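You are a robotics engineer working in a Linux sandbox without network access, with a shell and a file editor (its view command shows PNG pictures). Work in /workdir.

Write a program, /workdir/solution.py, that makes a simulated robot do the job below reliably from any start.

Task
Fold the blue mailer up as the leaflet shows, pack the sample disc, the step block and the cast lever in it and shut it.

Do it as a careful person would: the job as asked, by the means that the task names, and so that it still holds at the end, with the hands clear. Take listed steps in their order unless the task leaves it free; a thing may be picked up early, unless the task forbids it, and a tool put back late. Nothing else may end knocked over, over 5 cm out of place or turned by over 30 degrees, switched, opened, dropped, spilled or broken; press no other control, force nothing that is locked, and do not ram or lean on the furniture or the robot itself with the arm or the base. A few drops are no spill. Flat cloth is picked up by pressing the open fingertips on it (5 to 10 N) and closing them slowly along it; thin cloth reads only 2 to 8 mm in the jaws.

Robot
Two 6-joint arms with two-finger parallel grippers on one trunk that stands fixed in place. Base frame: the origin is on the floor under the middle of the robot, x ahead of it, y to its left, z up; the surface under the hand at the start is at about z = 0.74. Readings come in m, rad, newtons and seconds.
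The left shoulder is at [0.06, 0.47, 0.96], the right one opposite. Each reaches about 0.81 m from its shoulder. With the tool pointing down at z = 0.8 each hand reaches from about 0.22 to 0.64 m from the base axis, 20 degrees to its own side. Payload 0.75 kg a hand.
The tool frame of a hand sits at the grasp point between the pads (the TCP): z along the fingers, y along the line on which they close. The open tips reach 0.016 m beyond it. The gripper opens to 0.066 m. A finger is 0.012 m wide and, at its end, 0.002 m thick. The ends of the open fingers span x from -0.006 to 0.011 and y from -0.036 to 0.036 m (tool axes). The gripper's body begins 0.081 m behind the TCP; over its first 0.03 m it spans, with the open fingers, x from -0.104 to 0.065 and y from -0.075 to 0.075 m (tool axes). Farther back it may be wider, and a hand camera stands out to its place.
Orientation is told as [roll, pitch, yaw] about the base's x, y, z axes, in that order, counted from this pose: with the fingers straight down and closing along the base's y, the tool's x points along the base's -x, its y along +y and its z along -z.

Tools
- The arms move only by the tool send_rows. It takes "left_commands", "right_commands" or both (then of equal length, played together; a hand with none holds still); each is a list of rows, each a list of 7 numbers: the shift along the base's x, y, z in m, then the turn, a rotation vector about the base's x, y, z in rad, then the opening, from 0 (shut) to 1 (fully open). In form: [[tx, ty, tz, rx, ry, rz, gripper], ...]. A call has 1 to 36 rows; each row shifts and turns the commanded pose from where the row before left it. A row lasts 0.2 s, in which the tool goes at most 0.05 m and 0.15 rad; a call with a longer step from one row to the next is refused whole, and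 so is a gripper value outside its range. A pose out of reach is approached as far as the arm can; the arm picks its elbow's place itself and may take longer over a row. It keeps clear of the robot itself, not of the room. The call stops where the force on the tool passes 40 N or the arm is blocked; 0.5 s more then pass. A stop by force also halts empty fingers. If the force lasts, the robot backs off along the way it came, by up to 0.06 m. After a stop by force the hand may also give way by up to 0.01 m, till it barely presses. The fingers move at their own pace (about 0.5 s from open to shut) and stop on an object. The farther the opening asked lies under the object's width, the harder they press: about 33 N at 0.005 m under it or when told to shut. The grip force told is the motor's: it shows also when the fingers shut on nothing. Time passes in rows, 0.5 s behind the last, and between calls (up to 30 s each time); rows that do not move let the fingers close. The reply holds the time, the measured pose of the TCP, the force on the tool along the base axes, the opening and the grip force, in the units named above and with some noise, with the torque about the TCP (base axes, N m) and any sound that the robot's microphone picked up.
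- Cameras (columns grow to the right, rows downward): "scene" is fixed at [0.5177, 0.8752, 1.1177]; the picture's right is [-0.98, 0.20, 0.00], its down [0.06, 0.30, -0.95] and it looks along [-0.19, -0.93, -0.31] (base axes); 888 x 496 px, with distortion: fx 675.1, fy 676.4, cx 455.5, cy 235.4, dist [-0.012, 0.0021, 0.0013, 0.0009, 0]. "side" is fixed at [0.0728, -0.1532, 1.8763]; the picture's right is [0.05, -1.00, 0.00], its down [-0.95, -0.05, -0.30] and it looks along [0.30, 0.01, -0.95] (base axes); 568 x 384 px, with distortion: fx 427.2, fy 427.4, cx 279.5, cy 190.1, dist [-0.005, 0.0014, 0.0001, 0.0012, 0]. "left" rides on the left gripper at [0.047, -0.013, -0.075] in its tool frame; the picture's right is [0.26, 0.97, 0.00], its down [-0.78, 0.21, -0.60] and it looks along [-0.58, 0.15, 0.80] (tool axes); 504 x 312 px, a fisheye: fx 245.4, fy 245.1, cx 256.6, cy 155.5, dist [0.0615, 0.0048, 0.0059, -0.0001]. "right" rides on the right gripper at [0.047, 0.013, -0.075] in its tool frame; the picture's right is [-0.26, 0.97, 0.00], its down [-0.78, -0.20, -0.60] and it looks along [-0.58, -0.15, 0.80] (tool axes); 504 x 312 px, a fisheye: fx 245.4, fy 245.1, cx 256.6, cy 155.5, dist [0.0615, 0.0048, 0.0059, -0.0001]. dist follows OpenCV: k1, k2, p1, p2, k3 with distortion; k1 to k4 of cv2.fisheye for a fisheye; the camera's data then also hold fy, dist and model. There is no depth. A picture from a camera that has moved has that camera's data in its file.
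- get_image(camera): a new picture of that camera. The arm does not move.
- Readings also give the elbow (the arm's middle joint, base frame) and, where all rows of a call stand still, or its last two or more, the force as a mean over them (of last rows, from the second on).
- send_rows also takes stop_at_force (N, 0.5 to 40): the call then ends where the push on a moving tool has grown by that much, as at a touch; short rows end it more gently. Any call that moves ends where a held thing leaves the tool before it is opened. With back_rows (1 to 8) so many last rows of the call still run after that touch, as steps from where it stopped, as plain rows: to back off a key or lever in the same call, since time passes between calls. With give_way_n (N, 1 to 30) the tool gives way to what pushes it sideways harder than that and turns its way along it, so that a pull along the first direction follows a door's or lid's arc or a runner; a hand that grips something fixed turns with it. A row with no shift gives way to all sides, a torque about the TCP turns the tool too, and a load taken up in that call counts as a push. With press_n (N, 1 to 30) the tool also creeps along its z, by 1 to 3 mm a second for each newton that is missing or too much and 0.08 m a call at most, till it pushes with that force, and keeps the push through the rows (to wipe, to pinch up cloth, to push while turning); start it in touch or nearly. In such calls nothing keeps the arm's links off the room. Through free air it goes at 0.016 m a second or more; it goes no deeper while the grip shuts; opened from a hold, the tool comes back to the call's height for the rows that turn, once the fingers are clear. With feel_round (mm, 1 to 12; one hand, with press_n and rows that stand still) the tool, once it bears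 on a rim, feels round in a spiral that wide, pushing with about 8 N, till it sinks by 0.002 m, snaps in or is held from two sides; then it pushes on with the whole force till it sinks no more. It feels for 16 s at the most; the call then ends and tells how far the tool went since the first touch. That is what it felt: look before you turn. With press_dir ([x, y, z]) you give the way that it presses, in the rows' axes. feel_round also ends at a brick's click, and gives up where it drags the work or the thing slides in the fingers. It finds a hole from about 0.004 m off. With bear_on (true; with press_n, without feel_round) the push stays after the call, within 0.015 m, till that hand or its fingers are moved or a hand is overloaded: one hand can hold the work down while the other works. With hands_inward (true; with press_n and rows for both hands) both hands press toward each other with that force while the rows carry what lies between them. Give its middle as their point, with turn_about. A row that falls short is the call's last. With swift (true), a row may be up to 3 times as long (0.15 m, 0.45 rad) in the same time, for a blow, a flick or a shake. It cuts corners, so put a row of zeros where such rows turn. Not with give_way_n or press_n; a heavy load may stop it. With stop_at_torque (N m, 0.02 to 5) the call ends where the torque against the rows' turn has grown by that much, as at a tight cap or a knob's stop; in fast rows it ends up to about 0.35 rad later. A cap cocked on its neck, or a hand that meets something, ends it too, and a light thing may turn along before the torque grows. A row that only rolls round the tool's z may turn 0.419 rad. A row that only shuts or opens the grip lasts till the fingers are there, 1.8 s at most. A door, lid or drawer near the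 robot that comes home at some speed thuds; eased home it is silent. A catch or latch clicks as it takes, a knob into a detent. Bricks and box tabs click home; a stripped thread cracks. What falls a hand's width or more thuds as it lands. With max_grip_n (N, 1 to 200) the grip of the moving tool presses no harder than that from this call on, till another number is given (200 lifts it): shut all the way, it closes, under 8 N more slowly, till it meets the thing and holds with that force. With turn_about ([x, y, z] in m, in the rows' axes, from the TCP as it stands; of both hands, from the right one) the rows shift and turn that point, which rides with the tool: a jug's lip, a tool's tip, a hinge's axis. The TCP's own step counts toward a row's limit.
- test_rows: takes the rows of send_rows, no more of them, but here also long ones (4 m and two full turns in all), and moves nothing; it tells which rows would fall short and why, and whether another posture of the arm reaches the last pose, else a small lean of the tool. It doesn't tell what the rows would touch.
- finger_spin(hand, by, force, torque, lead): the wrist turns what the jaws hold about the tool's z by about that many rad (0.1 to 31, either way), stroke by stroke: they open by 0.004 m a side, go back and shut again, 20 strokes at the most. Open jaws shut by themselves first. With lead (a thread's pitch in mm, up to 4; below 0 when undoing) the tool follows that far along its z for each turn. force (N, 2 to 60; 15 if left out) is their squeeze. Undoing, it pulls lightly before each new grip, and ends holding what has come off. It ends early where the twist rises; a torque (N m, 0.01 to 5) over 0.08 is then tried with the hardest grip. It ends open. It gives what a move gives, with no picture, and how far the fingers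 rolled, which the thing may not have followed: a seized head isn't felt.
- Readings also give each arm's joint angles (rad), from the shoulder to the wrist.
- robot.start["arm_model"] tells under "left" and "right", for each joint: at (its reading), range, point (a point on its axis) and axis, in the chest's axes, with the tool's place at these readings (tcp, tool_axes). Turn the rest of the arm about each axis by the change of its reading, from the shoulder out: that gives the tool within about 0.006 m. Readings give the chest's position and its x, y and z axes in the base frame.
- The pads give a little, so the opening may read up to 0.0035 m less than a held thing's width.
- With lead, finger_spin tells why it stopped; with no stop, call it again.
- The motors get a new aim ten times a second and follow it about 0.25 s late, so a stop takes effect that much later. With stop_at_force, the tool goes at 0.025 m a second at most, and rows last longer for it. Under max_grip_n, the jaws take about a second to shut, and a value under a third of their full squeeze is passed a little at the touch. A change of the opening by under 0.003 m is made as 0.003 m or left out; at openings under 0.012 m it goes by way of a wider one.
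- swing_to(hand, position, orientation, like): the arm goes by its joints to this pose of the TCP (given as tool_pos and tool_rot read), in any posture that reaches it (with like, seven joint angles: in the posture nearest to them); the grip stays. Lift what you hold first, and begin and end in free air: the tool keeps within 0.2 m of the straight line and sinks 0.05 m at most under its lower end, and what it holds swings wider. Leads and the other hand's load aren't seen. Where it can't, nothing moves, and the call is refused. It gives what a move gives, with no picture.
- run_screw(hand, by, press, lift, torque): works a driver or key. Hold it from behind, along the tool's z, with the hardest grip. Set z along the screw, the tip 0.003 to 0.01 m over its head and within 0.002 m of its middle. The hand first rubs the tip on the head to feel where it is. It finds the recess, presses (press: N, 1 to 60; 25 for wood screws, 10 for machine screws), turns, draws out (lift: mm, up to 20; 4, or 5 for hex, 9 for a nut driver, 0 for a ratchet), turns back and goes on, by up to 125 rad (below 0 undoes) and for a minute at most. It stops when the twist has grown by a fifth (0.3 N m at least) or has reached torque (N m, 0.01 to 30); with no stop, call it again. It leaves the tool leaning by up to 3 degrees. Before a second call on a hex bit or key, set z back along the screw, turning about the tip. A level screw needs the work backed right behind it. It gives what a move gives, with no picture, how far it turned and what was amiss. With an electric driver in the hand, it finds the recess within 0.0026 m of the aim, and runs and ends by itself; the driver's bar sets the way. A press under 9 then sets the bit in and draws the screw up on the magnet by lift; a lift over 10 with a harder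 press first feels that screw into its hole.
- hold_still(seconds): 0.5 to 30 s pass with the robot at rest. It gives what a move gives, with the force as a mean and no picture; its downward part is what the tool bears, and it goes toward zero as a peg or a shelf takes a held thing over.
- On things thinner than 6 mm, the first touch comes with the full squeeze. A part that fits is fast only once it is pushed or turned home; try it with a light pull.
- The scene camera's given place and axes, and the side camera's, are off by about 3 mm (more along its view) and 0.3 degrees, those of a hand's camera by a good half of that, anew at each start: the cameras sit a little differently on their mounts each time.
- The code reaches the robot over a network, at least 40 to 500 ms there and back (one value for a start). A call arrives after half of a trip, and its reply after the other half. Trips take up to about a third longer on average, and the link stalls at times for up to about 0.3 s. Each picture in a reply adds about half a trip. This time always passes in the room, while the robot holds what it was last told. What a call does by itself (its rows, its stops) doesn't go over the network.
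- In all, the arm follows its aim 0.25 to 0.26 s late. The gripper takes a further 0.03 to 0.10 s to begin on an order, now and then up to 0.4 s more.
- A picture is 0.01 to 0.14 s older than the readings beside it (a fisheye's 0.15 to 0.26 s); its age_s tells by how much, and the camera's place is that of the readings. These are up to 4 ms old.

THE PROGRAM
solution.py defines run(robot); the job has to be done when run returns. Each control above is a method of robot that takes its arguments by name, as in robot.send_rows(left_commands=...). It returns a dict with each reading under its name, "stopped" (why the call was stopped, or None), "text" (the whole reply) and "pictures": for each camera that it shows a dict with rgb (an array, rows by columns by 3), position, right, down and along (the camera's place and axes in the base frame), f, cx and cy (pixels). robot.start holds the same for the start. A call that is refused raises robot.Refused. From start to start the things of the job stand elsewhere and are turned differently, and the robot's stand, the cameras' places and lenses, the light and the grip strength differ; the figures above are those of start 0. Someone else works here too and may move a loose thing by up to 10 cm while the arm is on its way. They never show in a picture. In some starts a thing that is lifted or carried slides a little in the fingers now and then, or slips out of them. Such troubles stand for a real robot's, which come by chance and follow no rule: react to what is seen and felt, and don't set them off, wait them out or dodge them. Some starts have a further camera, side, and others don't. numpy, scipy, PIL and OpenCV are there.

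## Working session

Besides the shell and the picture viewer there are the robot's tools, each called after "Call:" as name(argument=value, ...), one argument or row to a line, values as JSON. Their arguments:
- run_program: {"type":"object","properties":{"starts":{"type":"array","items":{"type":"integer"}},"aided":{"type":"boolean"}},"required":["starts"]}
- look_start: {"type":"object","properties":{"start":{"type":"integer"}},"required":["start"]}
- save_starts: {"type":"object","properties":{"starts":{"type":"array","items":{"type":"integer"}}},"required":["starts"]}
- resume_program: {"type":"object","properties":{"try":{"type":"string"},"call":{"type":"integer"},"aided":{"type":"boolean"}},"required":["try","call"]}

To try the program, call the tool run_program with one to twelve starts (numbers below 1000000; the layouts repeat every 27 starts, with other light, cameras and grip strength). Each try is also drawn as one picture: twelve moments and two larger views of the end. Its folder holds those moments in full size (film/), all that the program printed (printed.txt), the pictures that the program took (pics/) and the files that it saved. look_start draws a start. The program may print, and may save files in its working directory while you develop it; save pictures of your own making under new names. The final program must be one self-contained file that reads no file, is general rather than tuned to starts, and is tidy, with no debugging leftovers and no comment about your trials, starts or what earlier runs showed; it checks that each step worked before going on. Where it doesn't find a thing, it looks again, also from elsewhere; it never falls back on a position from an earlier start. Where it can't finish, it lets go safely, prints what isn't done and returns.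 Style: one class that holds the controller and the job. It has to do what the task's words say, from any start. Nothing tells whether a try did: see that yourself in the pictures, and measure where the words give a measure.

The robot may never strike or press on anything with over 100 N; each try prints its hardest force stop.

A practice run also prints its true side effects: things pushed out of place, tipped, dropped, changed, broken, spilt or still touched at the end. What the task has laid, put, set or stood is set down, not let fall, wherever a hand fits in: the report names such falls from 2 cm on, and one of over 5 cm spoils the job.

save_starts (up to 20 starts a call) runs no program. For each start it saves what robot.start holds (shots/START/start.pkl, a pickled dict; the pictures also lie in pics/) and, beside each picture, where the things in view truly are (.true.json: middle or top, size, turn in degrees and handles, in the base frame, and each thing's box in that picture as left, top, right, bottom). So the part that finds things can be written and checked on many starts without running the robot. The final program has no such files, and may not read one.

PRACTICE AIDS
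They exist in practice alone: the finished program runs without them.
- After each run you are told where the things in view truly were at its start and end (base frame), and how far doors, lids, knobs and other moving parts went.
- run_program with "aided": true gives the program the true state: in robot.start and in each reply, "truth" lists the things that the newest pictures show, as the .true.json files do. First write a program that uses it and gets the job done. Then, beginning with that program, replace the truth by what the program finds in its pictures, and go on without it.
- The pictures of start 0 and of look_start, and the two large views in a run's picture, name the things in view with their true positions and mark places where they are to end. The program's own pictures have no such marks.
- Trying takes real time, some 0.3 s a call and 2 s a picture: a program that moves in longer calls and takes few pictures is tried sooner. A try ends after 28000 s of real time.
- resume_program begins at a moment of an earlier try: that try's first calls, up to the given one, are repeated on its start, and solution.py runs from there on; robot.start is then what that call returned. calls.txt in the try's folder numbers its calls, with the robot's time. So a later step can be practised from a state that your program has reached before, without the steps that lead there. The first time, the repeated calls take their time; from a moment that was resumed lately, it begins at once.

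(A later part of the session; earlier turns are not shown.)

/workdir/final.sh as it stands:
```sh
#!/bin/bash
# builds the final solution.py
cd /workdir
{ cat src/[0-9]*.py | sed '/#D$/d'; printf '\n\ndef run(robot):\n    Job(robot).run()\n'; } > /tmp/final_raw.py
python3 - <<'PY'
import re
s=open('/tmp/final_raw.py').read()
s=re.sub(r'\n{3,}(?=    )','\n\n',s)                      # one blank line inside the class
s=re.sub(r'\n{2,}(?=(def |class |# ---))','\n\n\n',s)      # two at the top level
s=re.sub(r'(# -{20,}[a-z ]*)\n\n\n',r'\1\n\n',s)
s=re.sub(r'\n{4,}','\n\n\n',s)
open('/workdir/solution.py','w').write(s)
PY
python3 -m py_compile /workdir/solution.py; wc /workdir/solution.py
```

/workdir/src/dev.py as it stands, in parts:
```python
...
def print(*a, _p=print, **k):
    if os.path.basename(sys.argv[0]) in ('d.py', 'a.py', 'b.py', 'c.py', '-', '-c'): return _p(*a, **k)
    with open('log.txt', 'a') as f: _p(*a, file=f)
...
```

View /tmp/sheet.png

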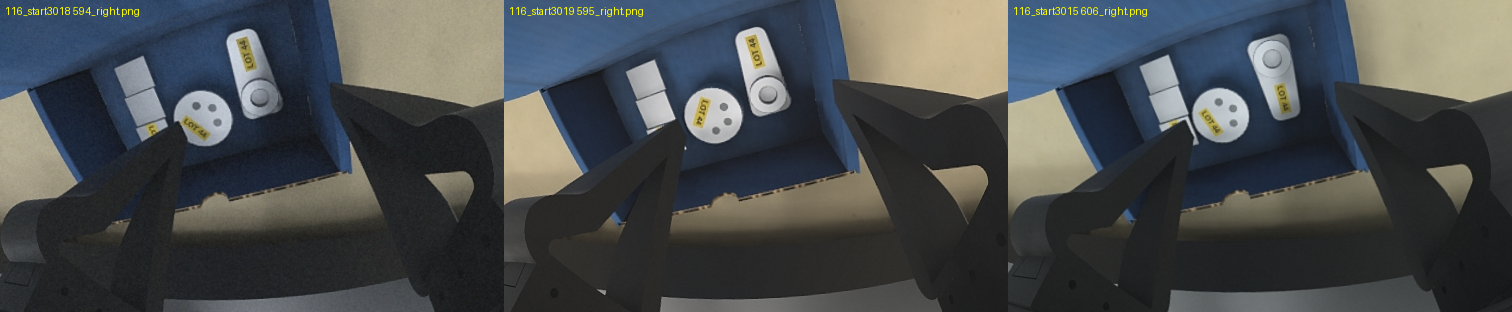

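```bash
cd /workdir && cat src/55_pack.py; cat > solution.py <<'EOF'
def run(robot):
    s = robot.start
    for k in ("t", "left_tool_pos", "left_tool_rot", "left_contact_force", "left_width", "stopped"):
        print(k, s.get(k))
    robot.get_image(camera="left"); robot.get_image(camera="scene")
EOF
```

```text
    # ---------------------------------------------------------------------------- packing

    def over_base(self, points, margin):
        places = (points[..., :2] - [self.box["x"], self.box["y"]]) @ turn(UP * self.box["yaw"])[:2, :2]
        return (np.abs(places) < PANELS["base"].corners.max(0) + margin).all(-1)

    def find_parts(self):
        """Look over the table for the parts that are not packed, from more and more places until all are seen."""
        names, cams = [name for name in SLOTS if name not in self.packed], []

        def on_table(points):
            boxed = self.over_base(points, 10) & bool(self.locked)
            return ~boxed & (points[..., 0] > 180) & (np.abs(points[..., 1]) < 570)

        for views in (((0, -10), (0, -50)), ((-20, 10), (-15, -90)), ((10, 25), (10, -30))):
            for lean, spin in views:
                poses = {hand: [hand_pose(300, 330 * s, 1000, lean, 0, spin * s, JAWS)] for hand, s in SIDE.items()}
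                self.move(poses, rest=1)
                cams += [self.placed(self.picture(hand)) for hand in HANDS]
            found = search_parts(cams + [self.placed(self.picture("scene"))], names, on_table)
            print('found', partstext(self, found))  #D
            missing = [name for name in names if found[name][0] < 0.6]
            if not missing:
                self.parts.update({name: found[name][1:] for name in names})
                return
        raise Trouble(f"the {missing[0]} is not to be seen on the table")

    def spy(self, hand, name):
        """Measure a part's place from close by; where it is gone, search the table and tell so."""
        others = [place[:2] for other, place in self.parts.items() if other != name]

        def near(points):
            distances = [np.linalg.norm(points[..., :2] - place, axis=-1) for place in [self.parts[name][:2]] + others]
            return (distances[0] < 110) & np.all(np.greater(distances[1:], 25), 0)

        score, *place = search_parts([self.placed(self.picture(hand))], [name], near)[name]
        print('spy', partstext(self, {name: (score, *place)}))  #D
        if score > 0.65:
            self.parts[name] = tuple(place)
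        else:
            self.find_parts()
        return score > 0.65

    @staticmethod
    def over_part(hand, place, height, opening, aslant=0.0):
        """The jaws across a part at place (x, y, heading of its length)."""
        x, y, axis = place
        lean = turn(UP * axis)[:2, :2] @ [-8.0, aslant]
        return unwound(hand, hand_pose(x, y, TABLE + height, *lean, axis, opening))

    @staticmethod
    def grasp_place(hand, name, x, y, axis):
        """The place with the heading that keeps the gripper's bulky side over the middle of the table."""
        arm = heading((x, y) - shoulder_of(hand)[:2])
        return x, y, min(axis + np.arange(0, 360, 15 if name == "disc" else 180),
                         key=lambda a: abs(x + 106 * cos(a) - 400) + 20 * max(0, abs(wrap(a - arm)) - 155))

    def draw_near(self, hand, name):
        """Slide a part that lies too far off to be gripped nearer, under the fingertips."""
        x, y, _ = self.parts[name]
        shoulder = shoulder_of(hand)[:2]
        arm = heading((x, y) - shoulder)

        def at(x, y, height, opening=0.0, force=0.0):
            return hand_pose(x, y, TABLE + height, 38 * cos(arm), 38 * sin(arm), arm, opening, UP * -force)

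        self.go(hand, at(x - 55 * cos(arm), y - 55 * sin(arm), 90, JAWS), rest=1)
        if not self.spy(hand, name):
            return
        x, y, _ = self.parts[name]
        self.go(hand, at(x, y, 50), at(x, y, 25))
        self.settle(hand)
        self.land(hand)
        way = unit([460 - x, 370 * SIDE[hand] - y])
        goal = (x, y) + way * (np.linalg.norm((x, y) - shoulder) - 530)
        height = self.goal[hand][2] - TABLE
        self.go(hand, at(x, y, height, 0, 7), at(*goal, height, 0, 7), speed=70)
        self.show(hand, 'drawn')  #D
        self.go(hand, at(*goal, 60), at(*goal, 90, JAWS))
        self.restart(hand, JAWS)
        self.parts[name] = (*goal, self.parts[name][2])

    def pick(self, name):
        """Grip a part and lift it off the table; gives the hand that holds it."""
        for _ in range(8):
            seen = self.parts[name]
            hand = "left" if seen[1] > -40 else "right"
            place = self.grasp_place(hand, name, *seen)
            view = changed(self.over_part(hand, place, 90, JAWS), turn(UP * place[2]) @ [-15, 0, 0])
            if arm_span(hand, view) > 595:
                self.draw_near(hand, name)
                continue
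            self.go(hand, view, rest=1)
            if not self.spy(hand, name) or np.hypot(*np.subtract(self.parts[name], seen)[:2]) > 20:
                continue
            place = (*self.parts[name][:2], place[2] if name == "disc" else wrap(self.parts[name][2], place[2], 180))
            opening = JAWS if name == "disc" else 56.0
            self.go(hand, self.over_part(hand, place, 60, opening), self.over_part(hand, place, 28, opening))
            self.settle(hand)
            self.go(hand, self.over_part(hand, place, 3, opening), speed=80)
            self.go(hand, self.by(hand, 0, 0), rest=3)
            self.show(hand, name)  #D
            if abs(self.width(hand) - WIDTHS[name]) < 6:
                self.laden = hand
                del self.parts[name]
                self.go(hand, self.by(hand, UP * 29), speed=100)
                return hand
            self.go(hand, *[self.by(hand, 0, JAWS)] * 3, self.by(hand, UP * 87, JAWS))
        raise Trouble(f"the {name} could not be gripped")

    def set_down(self, hand):
        self.settle(hand)
        self.land(hand)
        self.show(hand, 'set')  #D
        self.laden = None
        self.go(hand, self.by(hand, 0, self.width(hand) + 9), rest=2)
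        self.go(hand, self.by(hand, UP * 100))

    def park(self, name):
        """Put a part at the side of the table, clear of the folding."""
        hand = self.pick(name)
        others = [place[:2] for other, place in self.parts.items() if other != name]
        x = max((430, 330, 530), key=lambda x: min(110, *(np.hypot(x - a, 440 * SIDE[hand] - b) for a, b in others)))
        place = (x, 440 * SIDE[hand], 0.0)
        self.go(hand, self.over_part(hand, place, 32, 0), self.over_part(hand, place, 14, 0), speed=150)
        self.set_down(hand)
        self.parts[name] = place

    def over_slot(self, hand, name, height, opening=0.0, aside=0.0):
        """The jaws over a part's place in the box, or beside the box."""
        x, y = SLOTS[name]
        place = (*self.room(hand, x - 20 * aside, y + aside * (210 * SIDE[hand] - y), 0)[:2], self.box["yaw"] + 180)
        return self.over_part(hand, place, height, opening, -4 * np.sign(y))

    def stow(self, name):
        """Take a part into the box; the hand turns while its body is well away from the lid."""
        hand = self.pick(name)
        s, (x, y) = SIDE[hand], self.goal[hand][:2]
        clear = self.box["y"] + 330 * s
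        self.go(hand, self.by(hand, [0, s * max(0, s * (clear - y)), 0]),
                self.over_part(hand, (min(x, 330), clear, self.box["yaw"] + 180), 32, 0),
                self.over_slot(hand, name, 32, 0, 1), speed=150)
        self.settle(hand)
        self.go(hand, self.over_slot(hand, name, 96, 0, 0.85), self.over_slot(hand, name, 96),
                self.over_slot(hand, name, 20), speed=150)
        self.set_down(hand)
        return hand

    def in_box(self, hand, name):
        """How well a picture from above shows the part in the box, from 0 to 1."""
        self.go(hand, self.over_slot(hand, name, 108, JAWS), rest=2)
        cam = self.placed(self.picture(hand))
        found = search_parts([cam], self.packed + [name], lambda points: self.over_base(points, -12))
        print('in box', partstext(self, found))  #D
        self.go(hand, self.over_slot(hand, name, 108, JAWS, 1.2))
        self.go_home(*HANDS)
        return found[name][0]

    def clear_table(self):
        self.find_parts()
        for name in sorted(SLOTS, key=lambda name: -abs(self.parts[name][1])):
            x, y, _ = self.parts[name]
            if abs(y) < 425 or x > 545:
                self.park(name)
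                self.go_home(*HANDS)

    def pack(self, name):
        """Put a part in the box, and see that it lies there."""
        self.bring("lid", 20)
        if name not in self.parts:
            return self.trace(name)
        before = self.room("left", 0, 0, 0)[:2]
        score = self.in_box(self.stow(name), name)
        self.look()
        trueparts(self)  #D
        if score > 0.55 and np.linalg.norm(self.room("left", 0, 0, 0)[:2] - before) < 15:
            self.packed.append(name)

    def trace(self, name):
        """Find out where a part has got to that was picked up: on the table or in the box."""
        try:
            self.find_parts()
        except Trouble:
            hand = "left" if SLOTS[name][1] >= 0 else "right"
            self.go(hand, self.over_slot(hand, name, 108, JAWS, 1.2))
            if self.in_box(hand, name) < 0.3:
                raise
            self.packed.append(name)

    def pack_parts(self):
        for name in SLOTS:
            self.until(lambda: name in self.packed, f"the {name} is not in the box", self.pack, name)
```

Call:
resume_program(
  try="116_start3020",
  call=112,
  aided=true,
)

```text
start 3020: the program ran to its end; ended at 211 s after 2 calls; force stops 0; side effects: none; picture: runs/117_start3020/film.png
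truly, at the start (base frame, m): blue mailer middle [0.281, -0.009, 0.741], turned -98.0 degrees; sample disc middle [0.429, 0.194, 0.748], turned 146.0 degrees; blue mailer inside top [0.285, -0.01, 0.743], turned -98.0 degrees; step block middle [0.371, 0.312, 0.748], turned 57.0 degrees; cast lever middle [0.432, -0.368, 0.748], turned -34.0 degrees; blue mailer right back ear middle [0.357, -0.144, 0.741], turned to 0.0 degrees (shut 90.0, open 0.0); blue mailer back wall middle [0.376, -0.023, 0.741], turned to -0.0 degrees (shut 90.0, open 0.0); blue mailer right outer wall middle [0.262, -0.141, 0.741], turned to 0.0 degrees (shut 90.0, open 0.0); blue mailer left inner wall middle [0.311, 0.197, 0.741], turned to 0.0 degrees (shut 90.0, open 0.0); blue mailer right wall top middle [0.256, -0.178, 0.741], turned to 0.0 degrees (shut 90.0, open 0.0); blue mailer right lid wing middle [0.453, -0.149, 0.741], turned to 0.0 degrees (shut 90.0, open 0.0); blue mailer left wall top middle [0.306, 0.16, 0.741], turned to 0.0 degrees (shut 90.0, open 0.0); blue mailer lid middle [0.469, -0.037, 0.741], turned to -0.0 degrees (shut 90.0, open 0.0); blue mailer right inner wall middle [0.251, -0.215, 0.741], turned to 0.0 degrees (shut 90.0, open 0.0); blue mailer left outer wall middle [0.3, 0.122, 0.741], turned to 0.0 degrees (shut 90.0, open 0.0); blue mailer left back ear middle [0.392, 0.098, 0.741], turned to 0.0 degrees (shut 90.0, open 0.0)
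truly, at the end (base frame, m): blue mailer middle [0.281, -0.009, 0.741], turned -98.0 degrees; sample disc middle [0.32, 0.438, 0.748], turned 30.0 degrees; blue mailer inside top [0.285, -0.01, 0.743], turned -98.0 degrees; step block middle [0.423, 0.442, 0.748], turned 1.0 degrees; cast lever middle [0.429, -0.439, 0.748], turned -179.0 degrees; blue mailer left inner wall middle [0.311, 0.197, 0.741], turned to 0.0 degrees (shut 90.0, open 0.0); blue mailer right inner wall middle [0.251, -0.215, 0.741], turned to 0.0 degrees (shut 90.0, open 0.0); blue mailer left wall top middle [0.306, 0.16, 0.741], turned to 0.0 degrees (shut 90.0, open 0.0); blue mailer right wall top middle [0.256, -0.178, 0.741], turned to 0.0 degrees (shut 90.0, open 0.0); blue mailer right back ear middle [0.357, -0.144, 0.741], turned to 0.0 degrees (shut 90.0, open 0.0); blue mailer right outer wall middle [0.262, -0.141, 0.741], turned to 0.0 degrees (shut 90.0, open 0.0); blue mailer left outer wall middle [0.3, 0.122, 0.741], turned to 0.0 degrees (shut 90.0, open 0.0); blue mailer right lid wing middle [0.453, -0.149, 0.741], turned to 0.0 degrees (shut 90.0, open 0.0); blue mailer left front ear middle [0.205, 0.126, 0.741], turned to -0.0 degrees (shut 90.0, open 0.0); blue mailer left back ear middle [0.392, 0.098, 0.741], turned to 0.0 degrees (shut 90.0, open 0.0); blue mailer right front ear middle [0.17, -0.117, 0.741], turned to -0.0 degrees (shut 90.0, open 0.0)
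truly, parts that move: blue mailer right back ear turns from 90 (shut) to 0 (open) degrees: 0 at the start, 0 to 0 on the way, 0 at the end; blue mailer back wall turns from 90 (shut) to 0 (open) degrees: -0 at the start, -0 to -0 on the way, -0 at the end; blue mailer right outer wall turns from 90 (shut) to 0 (open) degrees: 0 at the start, 0 to 0 on the way, 0 at the end; blue mailer left inner wall turns from 90 (shut) to 0 (open) degrees: 0 at the start, 0 to 0 on the way, 0 at the end; blue mailer right wall top turns from 90 (shut) to 0 (open) degrees: 0 at the start, 0 to 0 on the way, 0 at the end; blue mailer right lid wing turns from 90 (shut) to 0 (open) degrees: 0 at the start, 0 to 0 on the way, 0 at the end; blue mailer left wall top turns from 90 (shut) to 0 (open) degrees: 0 at the start, 0 to 0 on the way, 0 at the end; blue mailer lid turns from 90 (shut) to 0 (open) degrees: -0 at the start, -0 to -0 on the way, -0 at the end
t 209.8
left_tool_pos [0.3297, 0.4385, 0.7782]
left_tool_rot [-0.017, 0.201, 0.066]
left_contact_force [-0.4, -0.2, 1.4]
left_width 0.0488
stopped None
```

```bash
cd /workdir && ./final.sh && cmp solution.py /tmp/final_v2.py && echo restored; ls runs/117_start3020/pics | tail
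```

```text
 1581  9827 80805 /workdir/solution.py
restored
140_left.json
140_left.png
141_scene.json
141_scene.png
```

```bash
cd /workdir && cat > solution.py <<'EOF'
def run(robot):
    print(robot.start["text"])
EOF
```

```text
(no output)
```

Call:
resume_program(
  try="116_start3020",
  call=113,
  aided=true,
)

```text
start 3020: the program ran to its end; ended at 211 s after 0 calls; force stops 0; side effects: lab disc is still touched; picture: runs/118_start3020/film.png
truly, at the start (base frame, m): blue mailer middle [0.281, -0.009, 0.741], turned -98.0 degrees; sample disc middle [0.429, 0.194, 0.748], turned 146.0 degrees; blue mailer inside top [0.285, -0.01, 0.743], turned -98.0 degrees; step block middle [0.371, 0.312, 0.748], turned 57.0 degrees; cast lever middle [0.432, -0.368, 0.748], turned -34.0 degrees; blue mailer right back ear middle [0.357, -0.144, 0.741], turned to 0.0 degrees (shut 90.0, open 0.0); blue mailer back wall middle [0.376, -0.023, 0.741], turned to -0.0 degrees (shut 90.0, open 0.0); blue mailer right outer wall middle [0.262, -0.141, 0.741], turned to 0.0 degrees (shut 90.0, open 0.0); blue mailer left inner wall middle [0.311, 0.197, 0.741], turned to 0.0 degrees (shut 90.0, open 0.0); blue mailer right wall top middle [0.256, -0.178, 0.741], turned to 0.0 degrees (shut 90.0, open 0.0); blue mailer right lid wing middle [0.453, -0.149, 0.741], turned to 0.0 degrees (shut 90.0, open 0.0); blue mailer left wall top middle [0.306, 0.16, 0.741], turned to 0.0 degrees (shut 90.0, open 0.0); blue mailer lid middle [0.469, -0.037, 0.741], turned to -0.0 degrees (shut 90.0, open 0.0); blue mailer right inner wall middle [0.251, -0.215, 0.741], turned to 0.0 degrees (shut 90.0, open 0.0); blue mailer left outer wall middle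 [0.3, 0.122, 0.741], turned to 0.0 degrees (shut 90.0, open 0.0); blue mailer left back ear middle [0.392, 0.098, 0.741], turned to 0.0 degrees (shut 90.0, open 0.0)
truly, at the end (base frame, m): blue mailer middle [0.281, -0.009, 0.741], turned -98.0 degrees; sample disc middle [0.326, 0.442, 0.757], turned 36.0 degrees; blue mailer inside top [0.285, -0.01, 0.743], turned -98.0 degrees; step block middle [0.423, 0.442, 0.748], turned 1.0 degrees; cast lever middle [0.429, -0.439, 0.748], turned -179.0 degrees; blue mailer left inner wall middle [0.311, 0.197, 0.741], turned to 0.0 degrees (shut 90.0, open 0.0); blue mailer right inner wall middle [0.251, -0.215, 0.741], turned to 0.0 degrees (shut 90.0, open 0.0); blue mailer left wall top middle [0.306, 0.16, 0.741], turned to 0.0 degrees (shut 90.0, open 0.0); blue mailer right wall top middle [0.256, -0.178, 0.741], turned to 0.0 degrees (shut 90.0, open 0.0); blue mailer right back ear middle [0.357, -0.144, 0.741], turned to 0.0 degrees (shut 90.0, open 0.0); blue mailer right outer wall middle [0.262, -0.141, 0.741], turned to 0.0 degrees (shut 90.0, open 0.0); blue mailer left outer wall middle [0.3, 0.122, 0.741], turned to 0.0 degrees (shut 90.0, open 0.0); blue mailer right lid wing middle [0.453, -0.149, 0.741], turned to 0.0 degrees (shut 90.0, open 0.0); blue mailer left front ear middle [0.205, 0.126, 0.741], turned to -0.0 degrees (shut 90.0, open 0.0); blue mailer left back ear middle [0.392, 0.098, 0.741], turned to 0.0 degrees (shut 90.0, open 0.0); blue mailer right front ear middle [0.17, -0.117, 0.741], turned to -0.0 degrees (shut 90.0, open 0.0)
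truly, parts that move: blue mailer right back ear turns from 90 (shut) to 0 (open) degrees: 0 at the start, 0 to 0 on the way, 0 at the end; blue mailer back wall turns from 90 (shut) to 0 (open) degrees: -0 at the start, -0 to -0 on the way, -0 at the end; blue mailer right outer wall turns from 90 (shut) to 0 (open) degrees: 0 at the start, 0 to 0 on the way, 0 at the end; blue mailer left inner wall turns from 90 (shut) to 0 (open) degrees: 0 at the start, 0 to 0 on the way, 0 at the end; blue mailer right wall top turns from 90 (shut) to 0 (open) degrees: 0 at the start, 0 to 0 on the way, 0 at the end; blue mailer right lid wing turns from 90 (shut) to 0 (open) degrees: 0 at the start, 0 to 0 on the way, 0 at the end; blue mailer left wall top turns from 90 (shut) to 0 (open) degrees: 0 at the start, 0 to 0 on the way, 0 at the end; blue mailer lid turns from 90 (shut) to 0 (open) degrees: -0 at the start, -0 to -0 on the way, -0 at the end
t: 211.1
left_tool_pos: [0.3304, 0.4419, 0.7719]
left_tool_rot: [0.002, 0.18, 0.065]
left_contact_force: [-0.1, 0.0, 0.8]
left_ft_torque: [-0.01, 0.11, 0.05]
left_width: 0.0483
left_grip_force: 31.3
left_joint angles: [0.086, 0.325, 0.0, 2.274, 0.037, 0.721, 0.119]
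left_elbow: [0.2119, 0.457, 1.2251]
right_tool_pos: [0.3265, -0.3389, 0.9685]
right_tool_rot: [-0.044, -0.347, 1.73]
right_contact_force: [0.6, -0.4, -0.8]
right_ft_torque: [-0.01, -0.03, 0.02]
right_width: 0.0634
right_grip_force: 0.1
right_joint angles: [0.23, -0.208, 0.0, 2.152, 0.375, 1.152, -1.641]
right_elbow: [0.056, -0.471, 1.2659]
left joints allow a turn about the tool's z of: [3.142, -2.967]
chest position: [-0.0001, 0.0002, 0.9601]
chest axes: [[1.0, 0.0, 0.0], [0.0, 1.0, 0.0], [0.0, 0.0, 1.0]]
```

```bash
cd /workdir && ./final.sh && cmp solution.py /tmp/final_v2.py && echo restored
```

```text
 1581  9827 80805 /workdir/solution.py
restored
```

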